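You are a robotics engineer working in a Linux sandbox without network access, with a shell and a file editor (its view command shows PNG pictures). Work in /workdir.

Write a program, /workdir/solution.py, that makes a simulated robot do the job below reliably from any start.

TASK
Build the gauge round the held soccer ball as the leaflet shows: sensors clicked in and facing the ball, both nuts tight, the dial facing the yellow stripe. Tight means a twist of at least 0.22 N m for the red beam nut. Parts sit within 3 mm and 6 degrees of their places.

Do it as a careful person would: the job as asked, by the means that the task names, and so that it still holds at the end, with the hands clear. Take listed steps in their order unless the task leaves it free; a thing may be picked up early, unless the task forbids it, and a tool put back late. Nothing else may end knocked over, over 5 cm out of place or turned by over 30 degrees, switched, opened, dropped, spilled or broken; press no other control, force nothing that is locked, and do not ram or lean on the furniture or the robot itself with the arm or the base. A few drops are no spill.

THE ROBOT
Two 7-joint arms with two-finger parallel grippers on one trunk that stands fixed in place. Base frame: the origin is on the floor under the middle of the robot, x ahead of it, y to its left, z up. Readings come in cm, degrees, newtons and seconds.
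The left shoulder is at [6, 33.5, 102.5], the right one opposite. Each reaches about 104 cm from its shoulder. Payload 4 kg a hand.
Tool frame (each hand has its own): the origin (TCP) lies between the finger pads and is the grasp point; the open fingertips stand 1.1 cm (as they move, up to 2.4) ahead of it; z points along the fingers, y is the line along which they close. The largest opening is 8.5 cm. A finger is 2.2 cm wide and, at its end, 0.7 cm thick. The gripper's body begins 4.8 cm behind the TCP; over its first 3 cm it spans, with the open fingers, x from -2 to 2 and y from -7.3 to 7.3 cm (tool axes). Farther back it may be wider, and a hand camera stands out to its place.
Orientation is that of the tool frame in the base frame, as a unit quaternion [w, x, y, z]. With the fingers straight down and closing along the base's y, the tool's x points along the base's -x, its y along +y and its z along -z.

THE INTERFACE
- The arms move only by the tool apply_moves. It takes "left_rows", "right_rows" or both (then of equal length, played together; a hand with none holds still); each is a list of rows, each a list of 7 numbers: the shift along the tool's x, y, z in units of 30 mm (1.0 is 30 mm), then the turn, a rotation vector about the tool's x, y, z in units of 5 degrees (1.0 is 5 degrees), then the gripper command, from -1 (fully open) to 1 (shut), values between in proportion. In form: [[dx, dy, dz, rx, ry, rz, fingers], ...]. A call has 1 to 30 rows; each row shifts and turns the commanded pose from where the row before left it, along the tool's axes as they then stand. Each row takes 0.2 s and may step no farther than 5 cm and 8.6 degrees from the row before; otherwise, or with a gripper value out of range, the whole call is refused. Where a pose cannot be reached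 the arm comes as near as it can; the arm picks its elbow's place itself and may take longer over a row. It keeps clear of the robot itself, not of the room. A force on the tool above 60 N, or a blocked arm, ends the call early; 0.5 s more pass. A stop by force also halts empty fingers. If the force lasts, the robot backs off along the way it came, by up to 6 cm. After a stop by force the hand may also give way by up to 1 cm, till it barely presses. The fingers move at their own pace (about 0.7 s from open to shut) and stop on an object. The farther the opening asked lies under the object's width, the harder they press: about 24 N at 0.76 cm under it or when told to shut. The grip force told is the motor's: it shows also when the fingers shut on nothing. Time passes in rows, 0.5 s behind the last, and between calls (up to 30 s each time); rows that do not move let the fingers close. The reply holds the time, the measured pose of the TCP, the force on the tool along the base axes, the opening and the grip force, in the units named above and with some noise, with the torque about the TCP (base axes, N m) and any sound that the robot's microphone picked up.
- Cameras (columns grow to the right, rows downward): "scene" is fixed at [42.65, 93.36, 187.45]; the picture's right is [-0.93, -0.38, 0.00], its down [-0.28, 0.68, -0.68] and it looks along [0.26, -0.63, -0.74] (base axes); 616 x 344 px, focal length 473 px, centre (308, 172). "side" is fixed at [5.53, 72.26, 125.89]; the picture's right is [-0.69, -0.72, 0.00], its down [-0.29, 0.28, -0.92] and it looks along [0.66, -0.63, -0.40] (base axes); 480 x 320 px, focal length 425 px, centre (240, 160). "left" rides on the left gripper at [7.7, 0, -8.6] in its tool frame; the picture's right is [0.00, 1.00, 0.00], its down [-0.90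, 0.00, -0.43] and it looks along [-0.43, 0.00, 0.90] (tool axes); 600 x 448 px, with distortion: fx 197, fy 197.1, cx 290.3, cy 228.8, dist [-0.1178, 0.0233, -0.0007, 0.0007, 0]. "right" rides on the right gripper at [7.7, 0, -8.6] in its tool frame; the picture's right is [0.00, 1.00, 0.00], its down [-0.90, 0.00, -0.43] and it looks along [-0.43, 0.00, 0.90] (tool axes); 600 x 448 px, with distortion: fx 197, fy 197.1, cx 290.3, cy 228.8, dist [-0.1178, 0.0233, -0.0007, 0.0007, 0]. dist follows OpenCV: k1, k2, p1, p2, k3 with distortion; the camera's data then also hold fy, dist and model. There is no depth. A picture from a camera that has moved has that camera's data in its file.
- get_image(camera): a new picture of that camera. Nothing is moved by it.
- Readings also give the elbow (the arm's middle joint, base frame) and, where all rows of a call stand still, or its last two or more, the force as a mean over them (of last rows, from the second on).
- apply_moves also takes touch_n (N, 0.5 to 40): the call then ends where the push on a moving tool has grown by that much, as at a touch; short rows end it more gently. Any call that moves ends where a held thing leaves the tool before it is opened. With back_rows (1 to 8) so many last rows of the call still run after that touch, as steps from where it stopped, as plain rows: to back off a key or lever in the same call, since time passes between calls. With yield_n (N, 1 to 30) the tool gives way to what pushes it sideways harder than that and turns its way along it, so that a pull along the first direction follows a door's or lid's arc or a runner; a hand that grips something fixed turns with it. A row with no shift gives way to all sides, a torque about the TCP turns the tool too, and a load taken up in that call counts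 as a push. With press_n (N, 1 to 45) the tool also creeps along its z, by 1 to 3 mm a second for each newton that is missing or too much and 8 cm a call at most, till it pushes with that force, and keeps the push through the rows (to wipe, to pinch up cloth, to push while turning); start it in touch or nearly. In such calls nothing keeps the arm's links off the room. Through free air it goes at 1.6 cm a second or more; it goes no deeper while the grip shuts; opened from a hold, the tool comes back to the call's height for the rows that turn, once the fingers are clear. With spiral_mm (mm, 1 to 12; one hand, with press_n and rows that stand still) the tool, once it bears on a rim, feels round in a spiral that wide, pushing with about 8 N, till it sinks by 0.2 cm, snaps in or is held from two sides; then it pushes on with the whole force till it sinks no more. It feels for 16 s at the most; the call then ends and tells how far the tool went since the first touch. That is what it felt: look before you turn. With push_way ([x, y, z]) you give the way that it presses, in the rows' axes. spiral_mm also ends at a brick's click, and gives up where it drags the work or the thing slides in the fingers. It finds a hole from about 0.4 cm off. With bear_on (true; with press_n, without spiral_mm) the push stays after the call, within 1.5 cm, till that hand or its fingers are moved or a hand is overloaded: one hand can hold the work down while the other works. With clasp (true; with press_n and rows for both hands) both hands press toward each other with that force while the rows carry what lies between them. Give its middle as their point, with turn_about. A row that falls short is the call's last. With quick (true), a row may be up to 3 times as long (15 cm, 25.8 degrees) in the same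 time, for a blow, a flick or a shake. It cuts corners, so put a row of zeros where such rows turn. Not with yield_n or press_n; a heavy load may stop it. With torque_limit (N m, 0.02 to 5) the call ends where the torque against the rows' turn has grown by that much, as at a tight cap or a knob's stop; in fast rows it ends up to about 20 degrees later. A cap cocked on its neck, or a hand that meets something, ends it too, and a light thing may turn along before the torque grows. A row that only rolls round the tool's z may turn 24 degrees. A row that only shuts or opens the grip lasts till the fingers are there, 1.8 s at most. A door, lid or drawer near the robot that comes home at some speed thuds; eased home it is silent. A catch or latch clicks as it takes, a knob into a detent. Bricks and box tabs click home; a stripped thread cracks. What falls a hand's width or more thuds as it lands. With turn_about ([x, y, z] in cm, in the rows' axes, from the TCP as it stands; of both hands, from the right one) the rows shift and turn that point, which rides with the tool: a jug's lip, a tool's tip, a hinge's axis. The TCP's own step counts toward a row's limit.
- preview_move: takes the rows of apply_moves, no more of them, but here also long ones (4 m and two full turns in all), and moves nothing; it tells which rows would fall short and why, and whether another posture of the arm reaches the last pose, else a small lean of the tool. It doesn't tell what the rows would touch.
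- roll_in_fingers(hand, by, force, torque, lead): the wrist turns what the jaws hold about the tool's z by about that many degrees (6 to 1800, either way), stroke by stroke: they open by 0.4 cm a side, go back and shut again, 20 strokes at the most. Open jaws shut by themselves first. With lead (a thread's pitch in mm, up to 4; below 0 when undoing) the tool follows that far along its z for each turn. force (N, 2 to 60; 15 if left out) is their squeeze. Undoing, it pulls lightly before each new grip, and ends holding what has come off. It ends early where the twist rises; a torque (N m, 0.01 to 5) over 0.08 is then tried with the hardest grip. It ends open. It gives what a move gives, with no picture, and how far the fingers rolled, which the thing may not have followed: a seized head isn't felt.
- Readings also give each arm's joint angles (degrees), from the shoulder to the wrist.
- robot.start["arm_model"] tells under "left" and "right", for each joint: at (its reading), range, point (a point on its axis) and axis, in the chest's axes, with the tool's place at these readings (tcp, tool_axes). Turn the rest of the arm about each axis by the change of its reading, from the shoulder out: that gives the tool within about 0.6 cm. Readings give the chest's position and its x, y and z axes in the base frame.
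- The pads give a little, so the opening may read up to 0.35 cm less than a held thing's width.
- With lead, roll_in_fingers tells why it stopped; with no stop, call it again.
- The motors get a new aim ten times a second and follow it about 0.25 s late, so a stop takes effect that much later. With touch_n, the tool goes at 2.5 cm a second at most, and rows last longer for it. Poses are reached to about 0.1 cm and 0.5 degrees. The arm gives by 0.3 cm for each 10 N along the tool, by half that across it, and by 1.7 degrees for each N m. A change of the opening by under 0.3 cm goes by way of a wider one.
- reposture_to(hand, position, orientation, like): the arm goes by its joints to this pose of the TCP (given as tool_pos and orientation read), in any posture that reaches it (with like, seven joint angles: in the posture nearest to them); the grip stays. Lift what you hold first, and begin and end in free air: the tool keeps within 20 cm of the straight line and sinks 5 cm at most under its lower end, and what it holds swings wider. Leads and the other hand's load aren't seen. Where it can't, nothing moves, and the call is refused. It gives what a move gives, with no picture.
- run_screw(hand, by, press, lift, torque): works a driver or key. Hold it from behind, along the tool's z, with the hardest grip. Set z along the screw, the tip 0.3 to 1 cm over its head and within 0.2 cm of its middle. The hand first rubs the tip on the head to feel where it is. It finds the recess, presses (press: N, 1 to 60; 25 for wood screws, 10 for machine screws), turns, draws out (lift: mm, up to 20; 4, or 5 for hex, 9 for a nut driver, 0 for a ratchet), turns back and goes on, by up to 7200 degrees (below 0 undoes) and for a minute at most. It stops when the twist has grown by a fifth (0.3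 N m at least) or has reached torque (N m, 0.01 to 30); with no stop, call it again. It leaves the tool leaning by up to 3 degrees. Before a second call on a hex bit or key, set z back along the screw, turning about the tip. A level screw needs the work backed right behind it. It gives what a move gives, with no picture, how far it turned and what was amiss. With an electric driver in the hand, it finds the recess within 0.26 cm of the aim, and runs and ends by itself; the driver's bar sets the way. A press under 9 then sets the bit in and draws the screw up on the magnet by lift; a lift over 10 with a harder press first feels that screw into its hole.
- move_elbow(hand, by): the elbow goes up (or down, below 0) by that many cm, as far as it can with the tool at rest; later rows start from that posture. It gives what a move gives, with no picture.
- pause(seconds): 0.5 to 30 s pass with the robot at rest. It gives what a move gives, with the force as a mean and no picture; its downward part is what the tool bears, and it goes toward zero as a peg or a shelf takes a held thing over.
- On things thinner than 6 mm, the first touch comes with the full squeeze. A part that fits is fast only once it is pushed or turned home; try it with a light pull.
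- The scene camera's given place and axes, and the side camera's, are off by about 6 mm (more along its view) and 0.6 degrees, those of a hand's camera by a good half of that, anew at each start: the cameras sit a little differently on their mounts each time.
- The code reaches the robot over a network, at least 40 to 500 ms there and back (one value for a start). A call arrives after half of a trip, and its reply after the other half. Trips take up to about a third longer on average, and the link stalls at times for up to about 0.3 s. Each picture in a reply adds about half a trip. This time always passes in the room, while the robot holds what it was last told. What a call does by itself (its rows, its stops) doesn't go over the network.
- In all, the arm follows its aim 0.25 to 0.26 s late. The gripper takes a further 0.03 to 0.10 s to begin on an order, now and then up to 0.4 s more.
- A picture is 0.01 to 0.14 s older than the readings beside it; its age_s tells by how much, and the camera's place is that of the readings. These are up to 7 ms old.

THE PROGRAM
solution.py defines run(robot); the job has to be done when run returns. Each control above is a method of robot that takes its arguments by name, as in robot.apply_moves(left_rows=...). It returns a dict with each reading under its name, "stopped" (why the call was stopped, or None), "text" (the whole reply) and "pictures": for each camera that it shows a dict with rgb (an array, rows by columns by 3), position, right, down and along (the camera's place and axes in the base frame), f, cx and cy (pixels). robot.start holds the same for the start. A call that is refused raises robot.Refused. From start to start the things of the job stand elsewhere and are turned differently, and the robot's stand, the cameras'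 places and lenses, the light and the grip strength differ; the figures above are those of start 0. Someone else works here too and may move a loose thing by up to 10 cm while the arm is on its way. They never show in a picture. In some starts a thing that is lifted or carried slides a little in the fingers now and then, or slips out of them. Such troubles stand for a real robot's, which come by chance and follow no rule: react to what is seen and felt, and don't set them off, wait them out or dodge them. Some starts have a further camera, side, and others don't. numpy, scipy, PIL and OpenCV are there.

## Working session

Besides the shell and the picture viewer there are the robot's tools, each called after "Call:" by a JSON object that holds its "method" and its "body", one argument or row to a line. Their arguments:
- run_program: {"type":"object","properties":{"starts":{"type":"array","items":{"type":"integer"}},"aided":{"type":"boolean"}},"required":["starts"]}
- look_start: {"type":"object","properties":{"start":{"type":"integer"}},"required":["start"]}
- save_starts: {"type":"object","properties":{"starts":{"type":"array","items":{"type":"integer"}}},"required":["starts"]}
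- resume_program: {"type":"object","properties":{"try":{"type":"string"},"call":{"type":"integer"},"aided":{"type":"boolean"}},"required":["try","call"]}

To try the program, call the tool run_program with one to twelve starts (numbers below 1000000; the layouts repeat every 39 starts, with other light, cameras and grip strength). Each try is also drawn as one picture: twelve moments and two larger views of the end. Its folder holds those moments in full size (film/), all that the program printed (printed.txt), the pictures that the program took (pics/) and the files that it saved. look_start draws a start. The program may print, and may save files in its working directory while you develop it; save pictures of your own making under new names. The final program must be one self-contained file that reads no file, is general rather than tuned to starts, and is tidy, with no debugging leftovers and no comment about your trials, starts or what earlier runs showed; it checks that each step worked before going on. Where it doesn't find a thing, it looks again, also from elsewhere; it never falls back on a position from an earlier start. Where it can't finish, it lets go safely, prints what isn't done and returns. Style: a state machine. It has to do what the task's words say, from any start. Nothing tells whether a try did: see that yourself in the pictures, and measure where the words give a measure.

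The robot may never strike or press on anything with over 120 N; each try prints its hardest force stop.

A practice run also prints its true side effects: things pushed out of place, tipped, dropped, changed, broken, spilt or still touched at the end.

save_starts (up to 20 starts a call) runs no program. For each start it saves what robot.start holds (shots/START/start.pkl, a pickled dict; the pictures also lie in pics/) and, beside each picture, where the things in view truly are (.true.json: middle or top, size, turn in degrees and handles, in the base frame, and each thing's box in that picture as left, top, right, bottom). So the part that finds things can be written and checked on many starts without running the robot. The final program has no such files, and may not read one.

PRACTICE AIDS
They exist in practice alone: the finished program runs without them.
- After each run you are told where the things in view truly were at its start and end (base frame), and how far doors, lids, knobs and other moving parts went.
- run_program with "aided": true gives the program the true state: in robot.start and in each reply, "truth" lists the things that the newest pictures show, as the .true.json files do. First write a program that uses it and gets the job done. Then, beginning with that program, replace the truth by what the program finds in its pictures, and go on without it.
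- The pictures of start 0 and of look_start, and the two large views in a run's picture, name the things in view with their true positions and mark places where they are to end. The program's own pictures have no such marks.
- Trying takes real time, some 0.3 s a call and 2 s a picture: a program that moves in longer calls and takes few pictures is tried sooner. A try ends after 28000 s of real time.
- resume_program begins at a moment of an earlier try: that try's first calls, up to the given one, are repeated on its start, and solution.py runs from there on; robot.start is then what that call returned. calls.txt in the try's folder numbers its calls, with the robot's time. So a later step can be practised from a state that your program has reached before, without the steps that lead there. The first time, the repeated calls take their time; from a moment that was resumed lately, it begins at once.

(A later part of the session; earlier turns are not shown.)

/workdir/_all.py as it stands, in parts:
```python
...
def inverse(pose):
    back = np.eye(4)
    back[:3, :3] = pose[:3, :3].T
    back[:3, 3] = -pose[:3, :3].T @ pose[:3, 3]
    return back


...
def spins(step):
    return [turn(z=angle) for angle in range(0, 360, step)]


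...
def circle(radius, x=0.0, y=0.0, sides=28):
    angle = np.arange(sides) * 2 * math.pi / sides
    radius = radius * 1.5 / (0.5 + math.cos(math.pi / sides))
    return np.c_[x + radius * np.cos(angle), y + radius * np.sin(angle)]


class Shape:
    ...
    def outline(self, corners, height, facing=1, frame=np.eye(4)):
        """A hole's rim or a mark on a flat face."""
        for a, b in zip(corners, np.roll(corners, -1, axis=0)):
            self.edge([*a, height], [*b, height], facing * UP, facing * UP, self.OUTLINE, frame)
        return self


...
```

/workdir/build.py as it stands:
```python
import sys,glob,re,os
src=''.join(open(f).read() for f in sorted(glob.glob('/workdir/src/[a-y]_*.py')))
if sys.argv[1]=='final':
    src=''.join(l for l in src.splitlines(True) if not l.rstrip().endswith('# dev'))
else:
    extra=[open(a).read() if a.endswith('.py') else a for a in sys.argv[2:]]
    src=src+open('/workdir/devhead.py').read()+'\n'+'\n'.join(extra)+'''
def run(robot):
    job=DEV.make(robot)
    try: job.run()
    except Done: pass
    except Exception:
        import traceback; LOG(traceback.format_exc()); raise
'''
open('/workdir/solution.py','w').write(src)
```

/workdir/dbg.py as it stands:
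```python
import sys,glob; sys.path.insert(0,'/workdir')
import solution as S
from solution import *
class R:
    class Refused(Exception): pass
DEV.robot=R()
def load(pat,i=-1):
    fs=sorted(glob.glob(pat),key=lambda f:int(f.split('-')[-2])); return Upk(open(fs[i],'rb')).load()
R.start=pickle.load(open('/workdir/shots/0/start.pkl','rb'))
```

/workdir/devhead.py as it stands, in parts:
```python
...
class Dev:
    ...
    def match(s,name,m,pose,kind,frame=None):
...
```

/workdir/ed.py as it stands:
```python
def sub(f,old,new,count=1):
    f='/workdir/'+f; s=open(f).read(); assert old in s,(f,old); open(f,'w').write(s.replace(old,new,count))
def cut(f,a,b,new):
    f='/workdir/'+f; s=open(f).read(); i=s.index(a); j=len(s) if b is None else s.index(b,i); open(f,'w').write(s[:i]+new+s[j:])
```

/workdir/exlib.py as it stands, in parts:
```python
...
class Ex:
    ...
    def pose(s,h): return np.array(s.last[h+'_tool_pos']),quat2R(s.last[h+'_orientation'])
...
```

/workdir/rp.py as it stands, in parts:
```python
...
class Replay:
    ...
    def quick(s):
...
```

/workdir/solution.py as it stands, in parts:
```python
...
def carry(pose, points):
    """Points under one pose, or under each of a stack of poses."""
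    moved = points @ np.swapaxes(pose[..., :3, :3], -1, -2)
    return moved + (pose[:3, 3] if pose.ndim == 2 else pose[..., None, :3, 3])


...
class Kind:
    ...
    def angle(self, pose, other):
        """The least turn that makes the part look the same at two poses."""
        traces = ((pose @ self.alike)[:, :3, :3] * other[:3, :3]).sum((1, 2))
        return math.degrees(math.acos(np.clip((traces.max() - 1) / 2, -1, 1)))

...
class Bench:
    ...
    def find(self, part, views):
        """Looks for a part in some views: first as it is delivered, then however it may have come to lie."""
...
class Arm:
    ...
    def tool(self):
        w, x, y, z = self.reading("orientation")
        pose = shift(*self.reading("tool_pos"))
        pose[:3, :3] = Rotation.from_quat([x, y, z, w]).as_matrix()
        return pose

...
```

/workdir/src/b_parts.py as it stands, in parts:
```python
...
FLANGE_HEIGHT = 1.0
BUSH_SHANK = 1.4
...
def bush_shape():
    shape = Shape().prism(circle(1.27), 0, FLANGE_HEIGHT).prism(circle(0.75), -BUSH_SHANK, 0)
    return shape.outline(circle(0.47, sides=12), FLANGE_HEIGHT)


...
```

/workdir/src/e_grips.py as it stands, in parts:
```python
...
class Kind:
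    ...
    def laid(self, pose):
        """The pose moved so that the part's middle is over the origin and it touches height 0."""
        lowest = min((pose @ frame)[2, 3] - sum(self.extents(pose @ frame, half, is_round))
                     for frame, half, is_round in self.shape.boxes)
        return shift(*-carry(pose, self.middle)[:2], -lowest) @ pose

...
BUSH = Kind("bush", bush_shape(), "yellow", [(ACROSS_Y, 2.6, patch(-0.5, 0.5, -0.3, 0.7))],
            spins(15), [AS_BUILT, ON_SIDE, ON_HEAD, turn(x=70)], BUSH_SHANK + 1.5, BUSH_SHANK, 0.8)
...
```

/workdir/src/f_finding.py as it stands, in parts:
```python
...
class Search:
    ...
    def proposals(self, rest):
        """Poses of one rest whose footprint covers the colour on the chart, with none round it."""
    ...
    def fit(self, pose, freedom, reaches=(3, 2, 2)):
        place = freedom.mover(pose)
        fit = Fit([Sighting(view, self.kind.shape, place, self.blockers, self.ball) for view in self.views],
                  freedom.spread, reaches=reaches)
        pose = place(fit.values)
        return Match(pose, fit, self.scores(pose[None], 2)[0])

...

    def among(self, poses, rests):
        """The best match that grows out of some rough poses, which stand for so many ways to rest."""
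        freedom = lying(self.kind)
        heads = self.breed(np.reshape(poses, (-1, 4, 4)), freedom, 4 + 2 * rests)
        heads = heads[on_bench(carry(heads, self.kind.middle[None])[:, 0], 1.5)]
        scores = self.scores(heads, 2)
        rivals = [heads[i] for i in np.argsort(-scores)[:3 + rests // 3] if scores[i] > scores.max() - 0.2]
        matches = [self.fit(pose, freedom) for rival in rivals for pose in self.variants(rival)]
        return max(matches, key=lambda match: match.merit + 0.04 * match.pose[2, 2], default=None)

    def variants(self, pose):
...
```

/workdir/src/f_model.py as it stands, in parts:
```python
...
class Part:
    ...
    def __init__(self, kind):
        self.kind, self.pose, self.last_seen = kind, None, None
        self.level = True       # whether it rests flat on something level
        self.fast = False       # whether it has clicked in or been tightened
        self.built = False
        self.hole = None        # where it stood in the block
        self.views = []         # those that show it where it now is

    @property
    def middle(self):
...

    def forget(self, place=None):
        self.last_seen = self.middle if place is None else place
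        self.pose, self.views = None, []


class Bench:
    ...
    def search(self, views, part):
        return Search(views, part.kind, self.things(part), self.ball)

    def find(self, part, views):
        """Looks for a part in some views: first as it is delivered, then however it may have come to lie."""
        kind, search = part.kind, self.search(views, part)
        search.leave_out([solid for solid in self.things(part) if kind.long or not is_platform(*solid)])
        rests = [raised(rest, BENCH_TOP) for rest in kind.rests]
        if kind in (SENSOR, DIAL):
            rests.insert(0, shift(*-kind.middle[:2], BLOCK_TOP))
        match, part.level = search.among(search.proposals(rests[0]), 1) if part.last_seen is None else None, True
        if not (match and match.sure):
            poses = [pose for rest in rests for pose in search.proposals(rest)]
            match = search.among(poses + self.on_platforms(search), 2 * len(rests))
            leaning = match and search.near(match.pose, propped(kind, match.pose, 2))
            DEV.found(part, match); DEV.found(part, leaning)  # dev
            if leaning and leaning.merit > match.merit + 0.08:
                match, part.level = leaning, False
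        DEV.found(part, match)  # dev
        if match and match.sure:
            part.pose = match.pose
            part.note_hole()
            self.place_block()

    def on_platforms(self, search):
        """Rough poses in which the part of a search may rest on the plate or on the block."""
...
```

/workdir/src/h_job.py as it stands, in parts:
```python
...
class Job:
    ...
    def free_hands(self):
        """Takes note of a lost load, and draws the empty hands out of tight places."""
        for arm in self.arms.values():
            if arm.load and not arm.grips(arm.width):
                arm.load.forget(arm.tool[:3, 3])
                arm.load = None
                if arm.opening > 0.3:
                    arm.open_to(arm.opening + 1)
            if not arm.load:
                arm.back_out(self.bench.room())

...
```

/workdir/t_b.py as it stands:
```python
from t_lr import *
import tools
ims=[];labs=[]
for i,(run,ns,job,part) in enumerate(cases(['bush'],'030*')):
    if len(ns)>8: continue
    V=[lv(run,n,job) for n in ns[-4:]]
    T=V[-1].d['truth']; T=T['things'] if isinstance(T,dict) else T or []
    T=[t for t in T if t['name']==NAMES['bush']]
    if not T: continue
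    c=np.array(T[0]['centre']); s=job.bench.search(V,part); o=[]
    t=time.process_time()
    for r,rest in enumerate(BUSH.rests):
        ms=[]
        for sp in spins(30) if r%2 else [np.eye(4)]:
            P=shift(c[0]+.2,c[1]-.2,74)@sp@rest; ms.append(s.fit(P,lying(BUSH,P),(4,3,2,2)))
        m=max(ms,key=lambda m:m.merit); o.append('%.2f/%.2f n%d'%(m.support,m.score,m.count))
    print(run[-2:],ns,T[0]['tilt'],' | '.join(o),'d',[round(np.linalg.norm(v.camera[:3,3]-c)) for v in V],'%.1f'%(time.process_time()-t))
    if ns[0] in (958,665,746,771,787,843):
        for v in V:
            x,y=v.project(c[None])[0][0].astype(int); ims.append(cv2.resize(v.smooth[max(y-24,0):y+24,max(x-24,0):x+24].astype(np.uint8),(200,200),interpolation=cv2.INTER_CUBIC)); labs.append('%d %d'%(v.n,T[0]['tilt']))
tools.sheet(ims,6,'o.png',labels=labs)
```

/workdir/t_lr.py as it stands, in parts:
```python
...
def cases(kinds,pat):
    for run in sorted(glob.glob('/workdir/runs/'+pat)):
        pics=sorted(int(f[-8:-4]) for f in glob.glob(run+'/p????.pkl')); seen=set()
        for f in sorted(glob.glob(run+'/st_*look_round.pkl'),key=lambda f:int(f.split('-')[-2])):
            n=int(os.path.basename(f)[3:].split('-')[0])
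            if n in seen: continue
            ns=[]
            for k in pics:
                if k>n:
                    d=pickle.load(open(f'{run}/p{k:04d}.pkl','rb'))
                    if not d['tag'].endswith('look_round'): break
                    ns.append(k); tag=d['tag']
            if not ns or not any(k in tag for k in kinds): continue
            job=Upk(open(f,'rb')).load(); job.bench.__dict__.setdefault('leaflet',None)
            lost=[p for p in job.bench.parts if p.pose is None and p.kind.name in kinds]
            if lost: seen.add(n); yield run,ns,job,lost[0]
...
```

View /workdir/o.png

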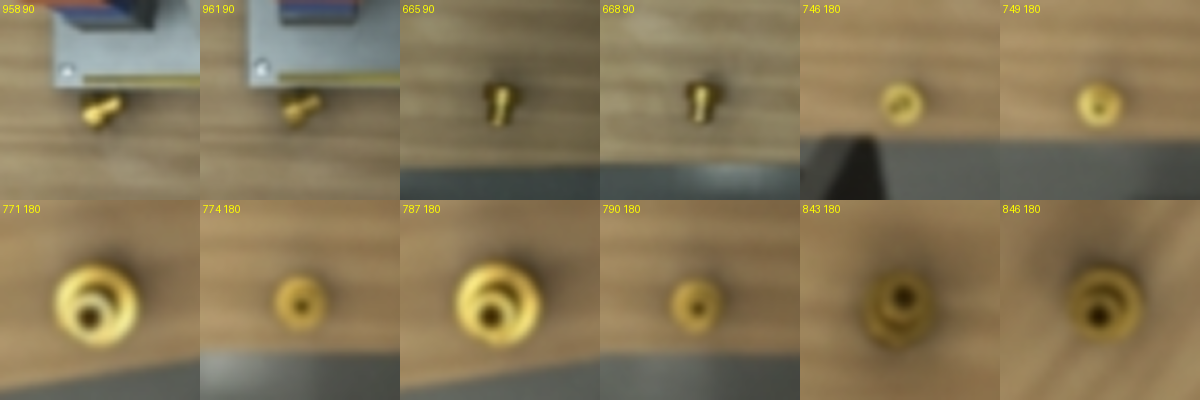

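```bash
cd /workdir; cat > e1.py <<'E'
from ed import *
sub('src/b_parts.py','''    return shape.outline(circle(0.47, sides=12), FLANGE_HEIGHT)
''','''    return shape.outline(circle(0.47, sides=12), FLANGE_HEIGHT).outline(circle(0.45, sides=12), -BUSH_SHANK, -1)
''')
sub('src/f_finding.py','''        return max(matches, key=lambda match: match.merit + 0.04 * match.pose[2, 2], default=None)
''','''        if self.kind is BUSH and rests > 1 and matches:      # it is so small that its rests look much alike
            place = rivals[0] @ inverse(BUSH.laid(rivals[0]))
            matches += [self.fit(place @ spin @ rest, freedom, (4, 3, 2, 2)) for spin in spins(20) for rest in BUSH.rests]
            return max(matches, key=lambda match: match.merit)
        return max(matches, key=lambda match: match.merit + 0.04 * match.pose[2, 2], default=None)
''')
E
python3 e1.py; python3 build.py dev; export OPENBLAS_NUM_THREADS=1; timeout 100 python3 t_b.py | grep "^43"; (timeout 500 python3 t_lr.py bush '030*' 0 > o0.txt 2>&1 &  timeout 500 python3 t_lr.py bush '030*' 1 > o1.txt 2>&1; wait); sort o0.txt o1.txt | cut -c1-150; sed -n 150,246p src/c_vision.py
```

```text
43 [746, 749] 180 0.90/0.74 n86 | 0.83/0.54 n106 | 0.67/0.73 n122 | 0.72/0.61 n97 d [59, 54] 0.4
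43 [771, 774] 180 0.67/0.64 n66 | 0.60/0.51 n102 | 0.58/0.56 n104 | 0.62/0.55 n96 d [27, 42] 0.4
43 [787, 790] 180 0.64/0.66 n62 | 0.66/0.49 n95 | 0.60/0.57 n106 | 0.69/0.59 n108 d [27, 42] 0.4
43 [808, 811] 180 0.74/0.69 n73 | 0.60/0.56 n89 | 0.61/0.52 n109 | 0.65/0.60 n100 d [27, 42] 0.4
43 [843, 846] 180 0.52/0.49 n53 | 0.55/0.43 n87 | 0.54/0.48 n101 | 0.57/0.45 n77 d [31, 28] 0.4
030_start35 [1022, 1025] bush [64.6  8.6 75.3] 90 true [64.6, 8.6, 75.3] 90 0.78 0.65 3s 
030_start35 [958, 961] bush [64.3  8.9 75.2] 180 true [64.6, 8.6, 75.3] 90 0.64 0.78 3s BAD
030_start35 [977, 980] bush [64.3  8.8 75.1] 70 true [64.6, 8.6, 75.3] 90 0.62 0.58 3s BAD
030_start35 [994, 997] bush [64.4  8.6 75.3] 90 true [64.6, 8.6, 75.3] 90 0.85 0.63 3s 
030_start38 [706, 709] bush [ 60.3 -68.3  75.1] 70 true [60.3, -68.7, 75.3] 90 0.62 0.76 3s BAD
030_start38 [725, 728] bush [ 60.3 -68.5  75.2] 90 true [60.3, -68.7, 75.3] 90 0.88 0.66 2s 
030_start38 [749, 752] bush [ 60.3 -68.5  75.3] 90 true [60.3, -68.7, 75.3] 90 0.87 0.63 2s 
030_start38 [773, 776] bush [ 60.3 -68.5  75.3] 90 true [60.3, -68.7, 75.3] 90 0.88 0.65 3s 
030_start38 [797, 800] bush [ 60.3 -68.5  75.3] 90 true [60.3, -68.7, 75.3] 90 0.83 0.66 2s 
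030_start38 [821, 824] bush [ 60.3 -68.5  75.3] 90 true [60.3, -68.7, 75.3] 90 0.87 0.62 2s 
030_start38 [842, 845] bush [ 60.3 -68.5  75.3] 90 true [60.3, -68.7, 75.3] 90 0.91 0.66 2s 
030_start42 [665, 668] bush [55.7  3.6 75.2] 0 true [55.3, 3.6, 75.3] 90 0.88 0.74 2s BAD
030_start42 [681, 684] bush [55.2  3.6 75.2] 90 true [55.3, 3.6, 75.3] 90 0.89 0.63 3s 
030_start42 [712, 715] bush [55.2  3.6 75.3] 90 true [55.3, 3.6, 75.3] 90 0.93 0.62 2s 
030_start42 [734, 737, 740] bush [55.2  3.6 75.3] 90 true [55.3, 3.6, 75.3] 90 0.91 0.67 3s 
030_start42 [749, 752] bush [55.1  3.6 75.3] 90 true [55.3, 3.6, 75.3] 90 0.91 0.63 2s 
030_start42 [775, 778] bush [55.2  3.6 75.3] 90 true [55.3, 3.6, 75.3] 90 0.90 0.63 2s 
030_start42 [791, 794] bush [55.2  3.6 75.3] 90 true [55.3, 3.6, 75.3] 90 0.94 0.65 2s 
030_start43 [746, 749] bush [53.5 11.9 75.2] 0 true [53.4, 11.8, 75.2] 180 0.90 0.76 3s BAD
030_start43 [771, 774] bush [53.5 12.  75.2] 0 true [53.4, 11.8, 75.2] 180 0.69 0.66 2s BAD
030_start43 [787, 790] bush [53.3 12.  75.2] 180 true [53.4, 11.8, 75.2] 180 0.66 0.74 3s 
030_start43 [808, 811] bush [53.6 12.1 75.2] 0 true [53.6, 11.9, 75.2] 180 0.73 0.68 2s BAD
030_start43 [843, 846] bush [68.  23.2 75.2] 180 true [68.1, 23.0, 75.2] 180 0.53 0.65 4s 
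030_start43 [874, 877] bush [67.8 23.3 75.2] 180 true [0. 0. 0.] 0 0.57 0.59 3s BAD
    return shown[~own.hide(shape.points[shown], eye, -0.04) & ((touching < 2) | silhouette[shown])]


def nearest_edges(image, pixels, normals, reach):
    """Along each normal, the offset to the most telling edge within reach, and its contrast."""
    offsets = np.arange(-reach - 1.5, reach + 1.6, 0.5)
    line = pixels[:, None] + offsets[None, :, None] * normals[:, None]
    side = (normals[:, ::-1] * [-1.2, 1.2])[:, None]
    profile = sum(read_pixels(image, line + k * side) for k in (-1, 0, 1)) / 3
    slope = np.linalg.norm(profile[:, 4:] - profile[:, :-4], axis=2)
    left, middle, right = slope[:, :-2], slope[:, 1:-1], slope[:, 2:]
    places = offsets[3:-3]
    merit = np.sqrt(middle) * ((middle >= left) & (middle > right)) * np.exp(-0.5 * (places / (0.8 * reach)) ** 2)
    best = merit.argmax(1)
    rows = np.arange(len(best))
    left, middle, right = left[rows, best], middle[rows, best], right[rows, best]
    fine = 0.25 * (left - right) / np.minimum(left - 2 * middle + right, -1e-6)
    return places[best] + np.clip(fine, -0.25, 0.25), middle * (merit[rows, best] > 0)


class Sighting:
    """One shape in one view. place(values) gives the shape's pose, mount(values) the camera's."""

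    def __init__(self, view, shape, place, blockers=None, ball=None, mount=None):
        self.view, self.shape, self.place = view, shape, place
        self.blockers, self.ball = blockers, ball
        self.mount = mount or (lambda values: view.lens.mount)

    def pixels(self, values, points):
        to_camera = inverse(self.view.tool @ self.mount(values)) @ self.place(values)
        return self.view.lens.project(carry(to_camera, points))[0]

    def pick(self, values):
        pose = self.place(values)
        shown = visible_edges(self.shape, carry(inverse(pose), self.view.camera[:3, 3]))
        return shown[self.view.in_plain_sight(carry(pose, self.shape.points[shown]), self.blockers, self.ball)]

    def measure(self, values, reach):
        shown = self.pick(values)
        self.points = self.shape.points[shown]
        self.found = self.normals = np.zeros((0, 2))
        self.weights = np.zeros(0)
        if len(shown):
            pixels = self.pixels(values, self.points)
            along = unit(self.pixels(values, self.points + 0.05 * self.shape.tangents[shown]) - pixels)
            self.normals = along[:, ::-1] * [-1, 1]
            offsets, contrast = nearest_edges(self.view.smooth, pixels, self.normals, reach)
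            self.found = pixels + offsets[:, None] * self.normals
            self.weights = ramp(contrast, 4, 22)

    def misses(self, values):
        return ((self.pixels(values, self.points) - self.found) * self.normals).sum(1)

    def hits(self, values):
        """Which edge samples lie on an edge of the picture."""
        return (np.abs(self.misses(values)) < 1.0) & (self.weights > 0.15)


class PadSighting(Sighting):
    """The camera's own open fingers in one view."""

    def __init__(self, view, mount):
        super().__init__(view, PADS, lambda values: view.tool, mount=mount)

    def pick(self, values):
        return np.arange(len(PADS.points))


class Fit:
    """Moves values until the sightings' edges lie on the pictures' edges.

    spread tells how far each value may be from zero. Afterwards, count is how many of the edge
    samples in sight lie on an edge, and support is their share.
    """

    def __init__(self, sightings, spread, values=None, reaches=(4, 3, 2, 2)):
        spread = np.asarray(spread, float)
        values = np.zeros(len(spread)) if values is None else np.array(values, float)

        def misses(at):
            return np.concatenate([sighting.misses(at) for sighting in sightings])

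        for reach in reaches:
            for sighting in sightings:
                sighting.measure(values, reach)
            contrast = np.concatenate([sighting.weights for sighting in sightings])
            miss = misses(values)
            slopes = np.array([(misses(values + step) - miss) / 0.01 for step in np.eye(len(values)) * 0.01]).T
            step = np.zeros(len(values))
            for scale in (0.5, 0.35, 0.25, 0.25):
                weights = contrast / (1 + ((miss + slopes @ step) / (scale * reach)) ** 2) ** 2
                normal = slopes.T @ (slopes * weights[:, None]) + np.diag(spread ** -2)
                step = -np.linalg.solve(normal, slopes.T @ (weights * miss) + values / spread ** 2)
            values = values + step
        hits = np.concatenate([sighting.hits(values) for sighting in sightings])
        self.values, self.count, self.samples = values, int(hits.sum()), len(hits)
        self.support = self.count / max(self.samples, 1)
```

```bash
cd /workdir; cat > e1.py <<'E'
from ed import *
sub('src/f_finding.py','''    def among(self, poses, rests):
        """The best match that grows out of some rough poses, which stand for so many ways to rest."""
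''','''    def matches(self, poses, rests):
        """The best few matches that grow out of some rough poses, which stand for so many ways to rest."""
''')
sub('src/f_finding.py','''            return max(matches, key=lambda match: match.merit)
        return max(matches, key=lambda match: match.merit + 0.04 * match.pose[2, 2], default=None)
''','''        return matches
''')
sub('src/f_model.py','''        match, part.level = search.among(search.proposals(rests[0]), 1) if part.last_seen is None else None, True
        if not (match and match.sure):
            poses = [pose for rest in rests for pose in search.proposals(rest)]
            match = search.among(poses + self.on_platforms(search), 2 * len(rests))
''','''        matches = search.matches(search.proposals(rests[0]), 1) if part.last_seen is None else []
        match, part.level = max(matches, key=part.belief, default=None), True
        if not (match and match.sure):
            poses = [pose for rest in rests for pose in search.proposals(rest)] + self.on_platforms(search)
            match = max(search.matches(poses, 2 * len(rests)), key=part.belief, default=None)
''')
sub('src/f_model.py','''        self.views = []         # those that show it where it now is
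''','''        self.views = []         # those that show it where it now is
        self.doubted = []       # poses that it was thought to have, but that came to nothing
''')
sub('src/f_model.py','''    def forget(self, place=None):
        self.last_seen = self.middle if place is None else place
        self.pose, self.views = None, []
''','''    def belief(self, match):
        """How much a match counts. Parts are delivered upright; a pose counts less each time it comes to nothing."""
        middle = carry(match.pose, self.kind.middle)
        doubts = sum(np.linalg.norm(carry(pose, self.kind.middle) - middle) < 1 and self.kind.angle(pose, match.pose) < 19
                     for pose in self.doubted)
        return match.merit + 0.04 * match.pose[2, 2] - 0.08 * doubts + match.sure

    def forget(self):
        self.doubted.append(self.pose)
        self.lose(self.middle)

    def lose(self, place):
        self.pose, self.last_seen, self.views = None, place, []
''')
sub('src/h_job.py','arm.load.forget(arm.tool[:3, 3])','arm.load.lose(arm.tool[:3, 3])')
sub('t_lr.py',"job.bench.__dict__.setdefault('leaflet',None)","job.bench.__dict__.setdefault('leaflet',None); [p.__dict__.setdefault('doubted',[]) for p in job.bench.parts]")
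E
python3 e1.py; grep -n "forget(" src/*.py | grep -v "forget()"; python3 build.py dev; export OPENBLAS_NUM_THREADS=1; cp solution.py /tmp/mvsol/; (timeout 500 python3 t_mc.py BUSH 1 5 "[(54,12,0,2),(68,23,0,2),(60,-35,0,2),(80,-40,0,2),(58,-10,0,2)]" > o0.txt 2>&1 &  timeout 500 python3 t_mc.py BUSH 2 6 "[(55,4,0,1),(64,10,60,1),(60,-68.5,90,1),(60,-35,180,3),(80,25,270,1),(58,-10,130,1)]" > o1.txt 2>&1; wait); cat o0.txt o1.txt | cut -c1-330; timeout 300 python3 t_mc.py DIAL 2 4 "[(84,-38,0,2),(84,-38,90,2),(84,-38,180,2),(84,-38,270,2)]" | cut -c1-330
```

```text
src/f_model.py:48:    def forget(self):
bush 18 (54,12,0,2) r 15.5 [ yaw-30 pitch30 camdown >  yaw60 pitch60 camup] -> [62. 16.] lean 90 | l 5.8 [ yaw-52 pitch0 camdown >  yaw-0 pitch90 camup] 27s 267MB
bush 9 (68,23,0,2) l 15.5 [ yaw-90 pitch30 camdown >  yaw60 pitch60 camup] -> [68. 37.] lean 90 | l 6.4 [ yaw-52 pitch0 camdown >  yaw-0 pitch90 camup] 24s 288MB
bush 25 (60,-35,0,2) r 16.0 [ yaw-45 pitch30 camdown >  yaw-60 pitch60 camup] -> [ 62. -33.] lean 90 | r 5.7 [ yaw-172 pitch0 camdown >  yaw-15 pitch90 camup] 29s 295MB
bush 31 (80,-40,0,2) r 16.7 [ yaw45 pitch30 camdown >  yaw-60 pitch60 camup] -> [ 75. -54.] lean 90 | r 7.0 [ yaw30 pitch15 camdown >  yaw-15 pitch90 camup] 30s 295MB
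bush 38 (58,-10,0,2) r 16.1 [ yaw-60 pitch30 camdown >  yaw60 pitch60 camup] -> [62. 16.] lean 90 | l 5.8 [ yaw-52 pitch0 camdown >  yaw15 pitch90 camup] 32s 295MB
bush 32 (55,4,0,1) r 5.7 [ yaw117 pitch0 camdown >  yaw-15 pitch90 camup] 4s 139MB
bush 13 (64,10,60,1) l 14.3 [ yaw26 pitch18 camup >  yaw90 pitch10 camup] -> [68. 23.] lean 90 | l 6.0 [ yaw-22 pitch0 camdown >  yaw15 pitch90 camup] 28s 272MB
bush 21 (60,-68,90,1) rF 5.1 [ yaw-90 pitch40 camup >  yaw60 pitch40 camup] -> [ 75. -40.] lean 90 | r 6.5 [ yaw-3 pitch0 camdown >  yaw-15 pitch90 camup] 30s 285MB
bush 29 (60,-35,180,3) r 5.8 [ yaw90 pitch20 camup >  yaw-0 pitch90 camup] 4s 285MB
bush 36 (80,25,270,1) l 7.2 [ yaw0 pitch10 camdown >  yaw-30 pitch80 camup] 3s 285MB
bush 12 (58,-10,130,1) l 14.4 [ yaw40 pitch40 camup >  yaw60 pitch40 camup] -> [62. 16.] lean 90 | l 5.8 [ yaw-52 pitch0 camdown >  yaw-0 pitch90 camup] 33s 297MB
dial 32 (84,-38,0,2) rF 4.8 [ yaw45 pitch50 camup >  yaw-15 pitch50 camup] -> [ 75. -40.] lean 73 | r 11.2 [ yaw30 pitch63 camup >  yaw-89 pitch10 camdown] -> [ 58. -51.] lean 0 | r 3.9 [ yaw1 pitch40 camup >  yaw0 pitch40 camup] 23s 154MB
dial 13 (84,-38,90,2) r 11.5 [ yaw-0 pitch57 camup >  yaw-0 pitch57 camup] -> [75. 23.] lean 73 | l 4.2 [ yaw-0 pitch7 camup >  yaw-90 pitch80 camup] 20s 155MB
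dial 21 (84,-38,180,2) rF 4.4 [ yaw45 pitch30 camup >  yaw45 pitch30 camup] -> [68. 23.] lean 73 | l 4.5 [ yaw-90 pitch3 camdown >  yaw-90 pitch70 camup] 20s 158MB
dial 29 (84,-38,270,2) r 10.9 [ yaw-0 pitch63 camup >  yaw-90 pitch10 camdown] -> [ 58. -56.] lean 0 | r 4.0 [ yaw0 pitch40 camup >  yaw0 pitch40 camup] 10s 158MB
```

```bash
cd /workdir; cat > e1.py <<'E'
from ed import *
sub('src/f_model.py',' - 0.08 * doubts + match.sure',' - 0.08 * doubts')
E
python3 e1.py; python3 build.py dev; grep -n "anywhere\|\.find\b\|def find" fake.py; timeout 500 sh fk.sh 3 17; sh fr.sh 3 17; cat rp.py | head -60
```

```text
48:def find(s,part,views):
50:S.Bench.find=find
--- 3: The gauge is built.  repos 34 robot time 682.36 cpu 120.42
plan True left 4.53 0.14 p[71.3 18.9 76.9] yaw-23 pitch0 camup 4.80 -> p[ 70.4 -27.3  87.2] yaw-0 pitch90 camup 4.80
plan True left 3.48 0.27 p[69.8 24.9 76.9] yaw-124 pitch0 camdown 4.80 -> p[70.4  7.7 87.2] yaw-0 pitch90 camup 4.80
plan True right 3.01 0.26 p[ 79.6 -34.6  79.2] yaw30 pitch60 camup 5.80 -> p[ 71.2 -27.3  85.4] yaw-0 pitch60 camup 5.80
plan True right 6.32 0.28 p[ 86.6 -35.8  80.3] yaw59 pitch50 camup 5.80 -> p[69.8  7.7 86.5] yaw0 pitch50 camup 5.80
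plan False right 12.50 0.11 p[ 66.3 -47.7  77. ] yaw-90 pitch20 camup 6.20 -> p[ 57.1 -20.6  77. ] yaw60 pitch20 camup 6.20
plan True right 5.88 1.39 p[ 57.  -20.8  77.2] yaw60 pitch70 camup 6.20 -> p[ 71.8 -28.   89.4] yaw90 pitch70 camup 6.20
plan False right 7.76 0.37 p[ 67.1 -37.1  77.2] yaw87 pitch30 camup 6.20 -> p[62.  16.8 77.2] yaw90 pitch30 camup 6.20
plan True left 2.72 0.02 p[62.  18.1 76.8] yaw-90 pitch60 camup 6.20 -> p[71.8  8.3 89. ] yaw-90 pitch60 camup 6.20
plan True right 6.48 0.12 p[ 58.6 -36.   82.2] yaw-174 pitch25 camup 4.20 -> p[ 70.1 -23.2  93.4] yaw6 pitch25 camup 2.80
plan True right 6.16 0.29 p[ 55.7 -41.9  82.2] yaw6 pitch35 camup 3.40 -> p[70.2  3.6 93.4] yaw-5 pitch35 camup 2.80
plan True left 6.26 0.40 p[75.8 32.3 76.6] yaw-4 pitch55 camup 4.80 -> p[ 71.8  -8.7 105.6] yaw-90 pitch55 camup 4.80
plan True right 5.98 0.00 p[ 58.3 -29.4  77.2] yaw90 pitch30 camup 5.20 -> p[ 71.5 -27.8 107.8] yaw60 pitch30 camup 5.20
plan True left 6.72 0.00 p[55.9 10.3 77.1] yaw69 pitch40 camup 5.20 -> p[ 71.2   7.3 107.7] yaw30 pitch40 camup 5.20
plan True left 5.47 0.02 p[55.2  2.7 77.2] yaw42 pitch70 camup 4.40 -> p[ 70.4 -10.2 106.9] yaw15 pitch70 camup 4.40
plan True right 3.80 0.00 p[ 57.7 -48.2  82.5] yaw6 pitch30 camup 7.40 -> p[ 71.4  -9.8 109. ] yaw0 pitch30 camup 7.40
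--- 17: The gauge is built.  repos 50 robot time 746.74 cpu 115.95
plan True left 4.57 0.11 p[70.9 18.9 76.9] yaw-125 pitch0 camdown 4.80 -> p[ 70.4 -27.3  89.2] yaw-0 pitch90 camup 4.80
plan True left 3.56 0.31 p[76.4 26.6 77.2] yaw-3 pitch10 camup 4.80 -> p[70.1  7.7 88.9] yaw0 pitch100 camup 4.80
plan True right 3.13 0.30 p[ 83.1 -43.9  79.2] yaw-8 pitch60 camup 5.80 -> p[ 71.2 -27.3  85.4] yaw-0 pitch60 camup 5.80
plan True right 5.01 0.34 p[ 81.8 -35.1  79.4] yaw57 pitch50 camdown 5.80 -> p[71.4  7.7 85.6] yaw0 pitch50 camdown 5.80
plan False right 11.84 0.20 p[ 66.9 -47.2  77.4] yaw-85 pitch0 camdown 6.20 -> p[ 57.3 -20.2  77.4] yaw60 pitch0 camdown 6.20
plan True right 5.84 1.44 p[ 57.  -20.8  77.2] yaw60 pitch70 camup 6.20 -> p[ 71.8 -28.   89.4] yaw90 pitch70 camup 6.20
plan False right 7.89 0.43 p[ 67.3 -36.6  77.2] yaw98 pitch20 camup 6.20 -> p[62.  16.9 77.2] yaw90 pitch20 camup 6.20
plan True left 2.72 0.02 p[62.  18.1 76.8] yaw-90 pitch60 camup 6.20 -> p[71.8  8.3 89. ] yaw-90 pitch60 camup 6.20
plan True right 7.35 0.43 p[ 60.7 -43.3  82.2] yaw173 pitch25 camup 4.20 -> p[ 70.1 -23.2  93.4] yaw6 pitch25 camup 2.80
plan True right 6.26 0.28 p[ 56.5 -48.3  82.2] yaw-7 pitch35 camup 4.20 -> p[70.2  3.6 93.4] yaw-5 pitch35 camup 2.80
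plan True left 6.30 0.58 p[75.8 33.6 76.6] yaw-3 pitch55 camup 4.80 -> p[ 71.8  -8.7 105.6] yaw-90 pitch55 camup 4.80
plan True right 5.85 0.00 p[ 59.5 -31.2  77.2] yaw67 pitch30 camup 5.20 -> p[ 71.5 -27.8 107.8] yaw60 pitch30 camup 5.20
plan True left 6.93 0.10 p[56.8 12.1 77.1] yaw-49 pitch40 camup 5.20 -> p[ 71.2   7.3 107.7] yaw30 pitch40 camup 5.20
plan True left 5.47 0.02 p[54.5  1.9 77.2] yaw43 pitch70 camup 4.40 -> p[ 70.4 -10.2 106.9] yaw15 pitch70 camup 4.40
plan True right 4.08 0.10 p[ 57.1 -55.1  82.2] yaw-7 pitch40 camup 7.40 -> p[ 71.5  -9.8 108.7] yaw0 pitch40 camup 7.40
from dbg import *
import json,os
def tool_of(o,h):
    q=o[h+'_orientation']; T=np.eye(4); T[:3,:3]=Rotation.from_quat([*q[1:],q[0]]).as_matrix(); T[:3,3]=o[h+'_tool_pos']; return T
class Replay:
    def __init__(s,run):
        s.run=run; n=int(run.split('start')[1]); st=pickle.load(open(f'/workdir/shots/{n}/start.pkl','rb'))
        s.lens={h:Lens(st['pictures'][h],tool_of(st,h)) for h in('right','left')}
        s.files={int(os.path.basename(f).split('_')[0]):f for f in glob.glob(f'/workdir/runs/{run}/pics/*.png') if not os.path.basename(f).startswith('000')}
        s.ns=sorted(s.files)
    def view(s,n,opening=8.54):
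        f=s.files[n]; p=json.load(open(f[:-3]+'json')); p['rgb']=cv2.imread(f)[...,::-1].copy()
        return View(p,s.lens[f[:-4].split('_')[-1]],opening)
    def survey(s):
        vs=[s.view(n) for n in s.ns[:11]]
        s.lens['right'].wood=wood_tint(vs[:2]); s.lens['left'].wood=wood_tint(vs[2:3])
        s.bench=Bench([t.kind for t in leaflet_steps()])
        s.bench.base=calibrate(vs,find_stripe(vs[:3])); s.views=vs
        return vs
    def quick(s):
        f=f'/tmp/{s.run}.pkl'
        if not os.path.exists(f):
            s.survey(); pickle.dump((s.lens['left'].mount,s.lens['right'].mount,s.lens['left'].wood,s.lens['right'].wood,s.bench.base),open(f,'wb'))
        s.bench=Bench([t.kind for t in leaflet_steps()])
        s.lens['left'].mount,s.lens['right'].mount,s.lens['left'].wood,s.lens['right'].wood,s.bench.base=pickle.load(open(f,'rb'))
        s.views=[s.view(n) for n in s.ns[:11]]
        return s.views
```

```bash
cd /workdir; export OPENBLAS_NUM_THREADS=1; cat > t_q.py <<'E'
from rp import *
r=Replay('027_start104'); vs=r.quick()
for p in r.bench.parts: r.bench.find(p,vs)
E
timeout 400 python3 t_q.py | cut -c1-100; python3 build.py final; grep -n "DEV\|LOG" solution.py; python3 -m pyflakes solution.py 2>/dev/null; python3 -c "import solution"; cp solution.py sol_031.py; rm -rf src_031; cp -r src src_031; df -h /workdir | tail -1
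```

```text
  found beam [73.2 36.5 74.7] lean 0 yaw 1 sup 0.97 n 1676 sc 0.69 
  found post [74.8 29.2 75.4] lean 90 yaw 93 sup 0.67 n 853 sc 0.72 
  found post [68.9 17.1 75.4] lean 90 yaw 90 sup 0.64 n 912 sc 0.71 
  found spacer [ 75.3 -42.2  77. ] lean 0 yaw -177 sup 0.79 n 719 sc 0.79 
  found spacer [ 85.2 -36.2  77. ] lean 0 yaw 123 sup 0.81 n 674 sc 0.74 
  found carrier [ 71.4 -55.4  75.3] lean 0 yaw -94 sup 0.90 n 866 sc 0.77 
  found carrier [ 67.5 -40.6  75.3] lean 0 yaw -84 sup 0.88 n 974 sc 0.75 
  found nut [ 58.6 -30.4  74.9] lean 0 yaw 167 sup 0.91 n 369 sc 0.76 
  found nut [55.1 10.2 74.9] lean 0 yaw 35 sup 0.93 n 382 sc 0.74 
  found bush [55.4 -9.2 75.2] lean 0 yaw 60 sup 0.87 n 549 sc 0.74 
  found dial [ 58.1 -52.   80.5] lean 0 yaw -4 sup 0.75 n 205 sc 0.69 
  found sensor [ 58.5 -45.3  79.3] lean 0 yaw -93 sup 0.81 n 409 sc 0.74 
  found sensor [ 58.9 -39.8  79.3] lean 0 yaw -92 sup 0.92 n 536 sc 0.66 
/dev/vda        252G   19G   63G  24% /
```

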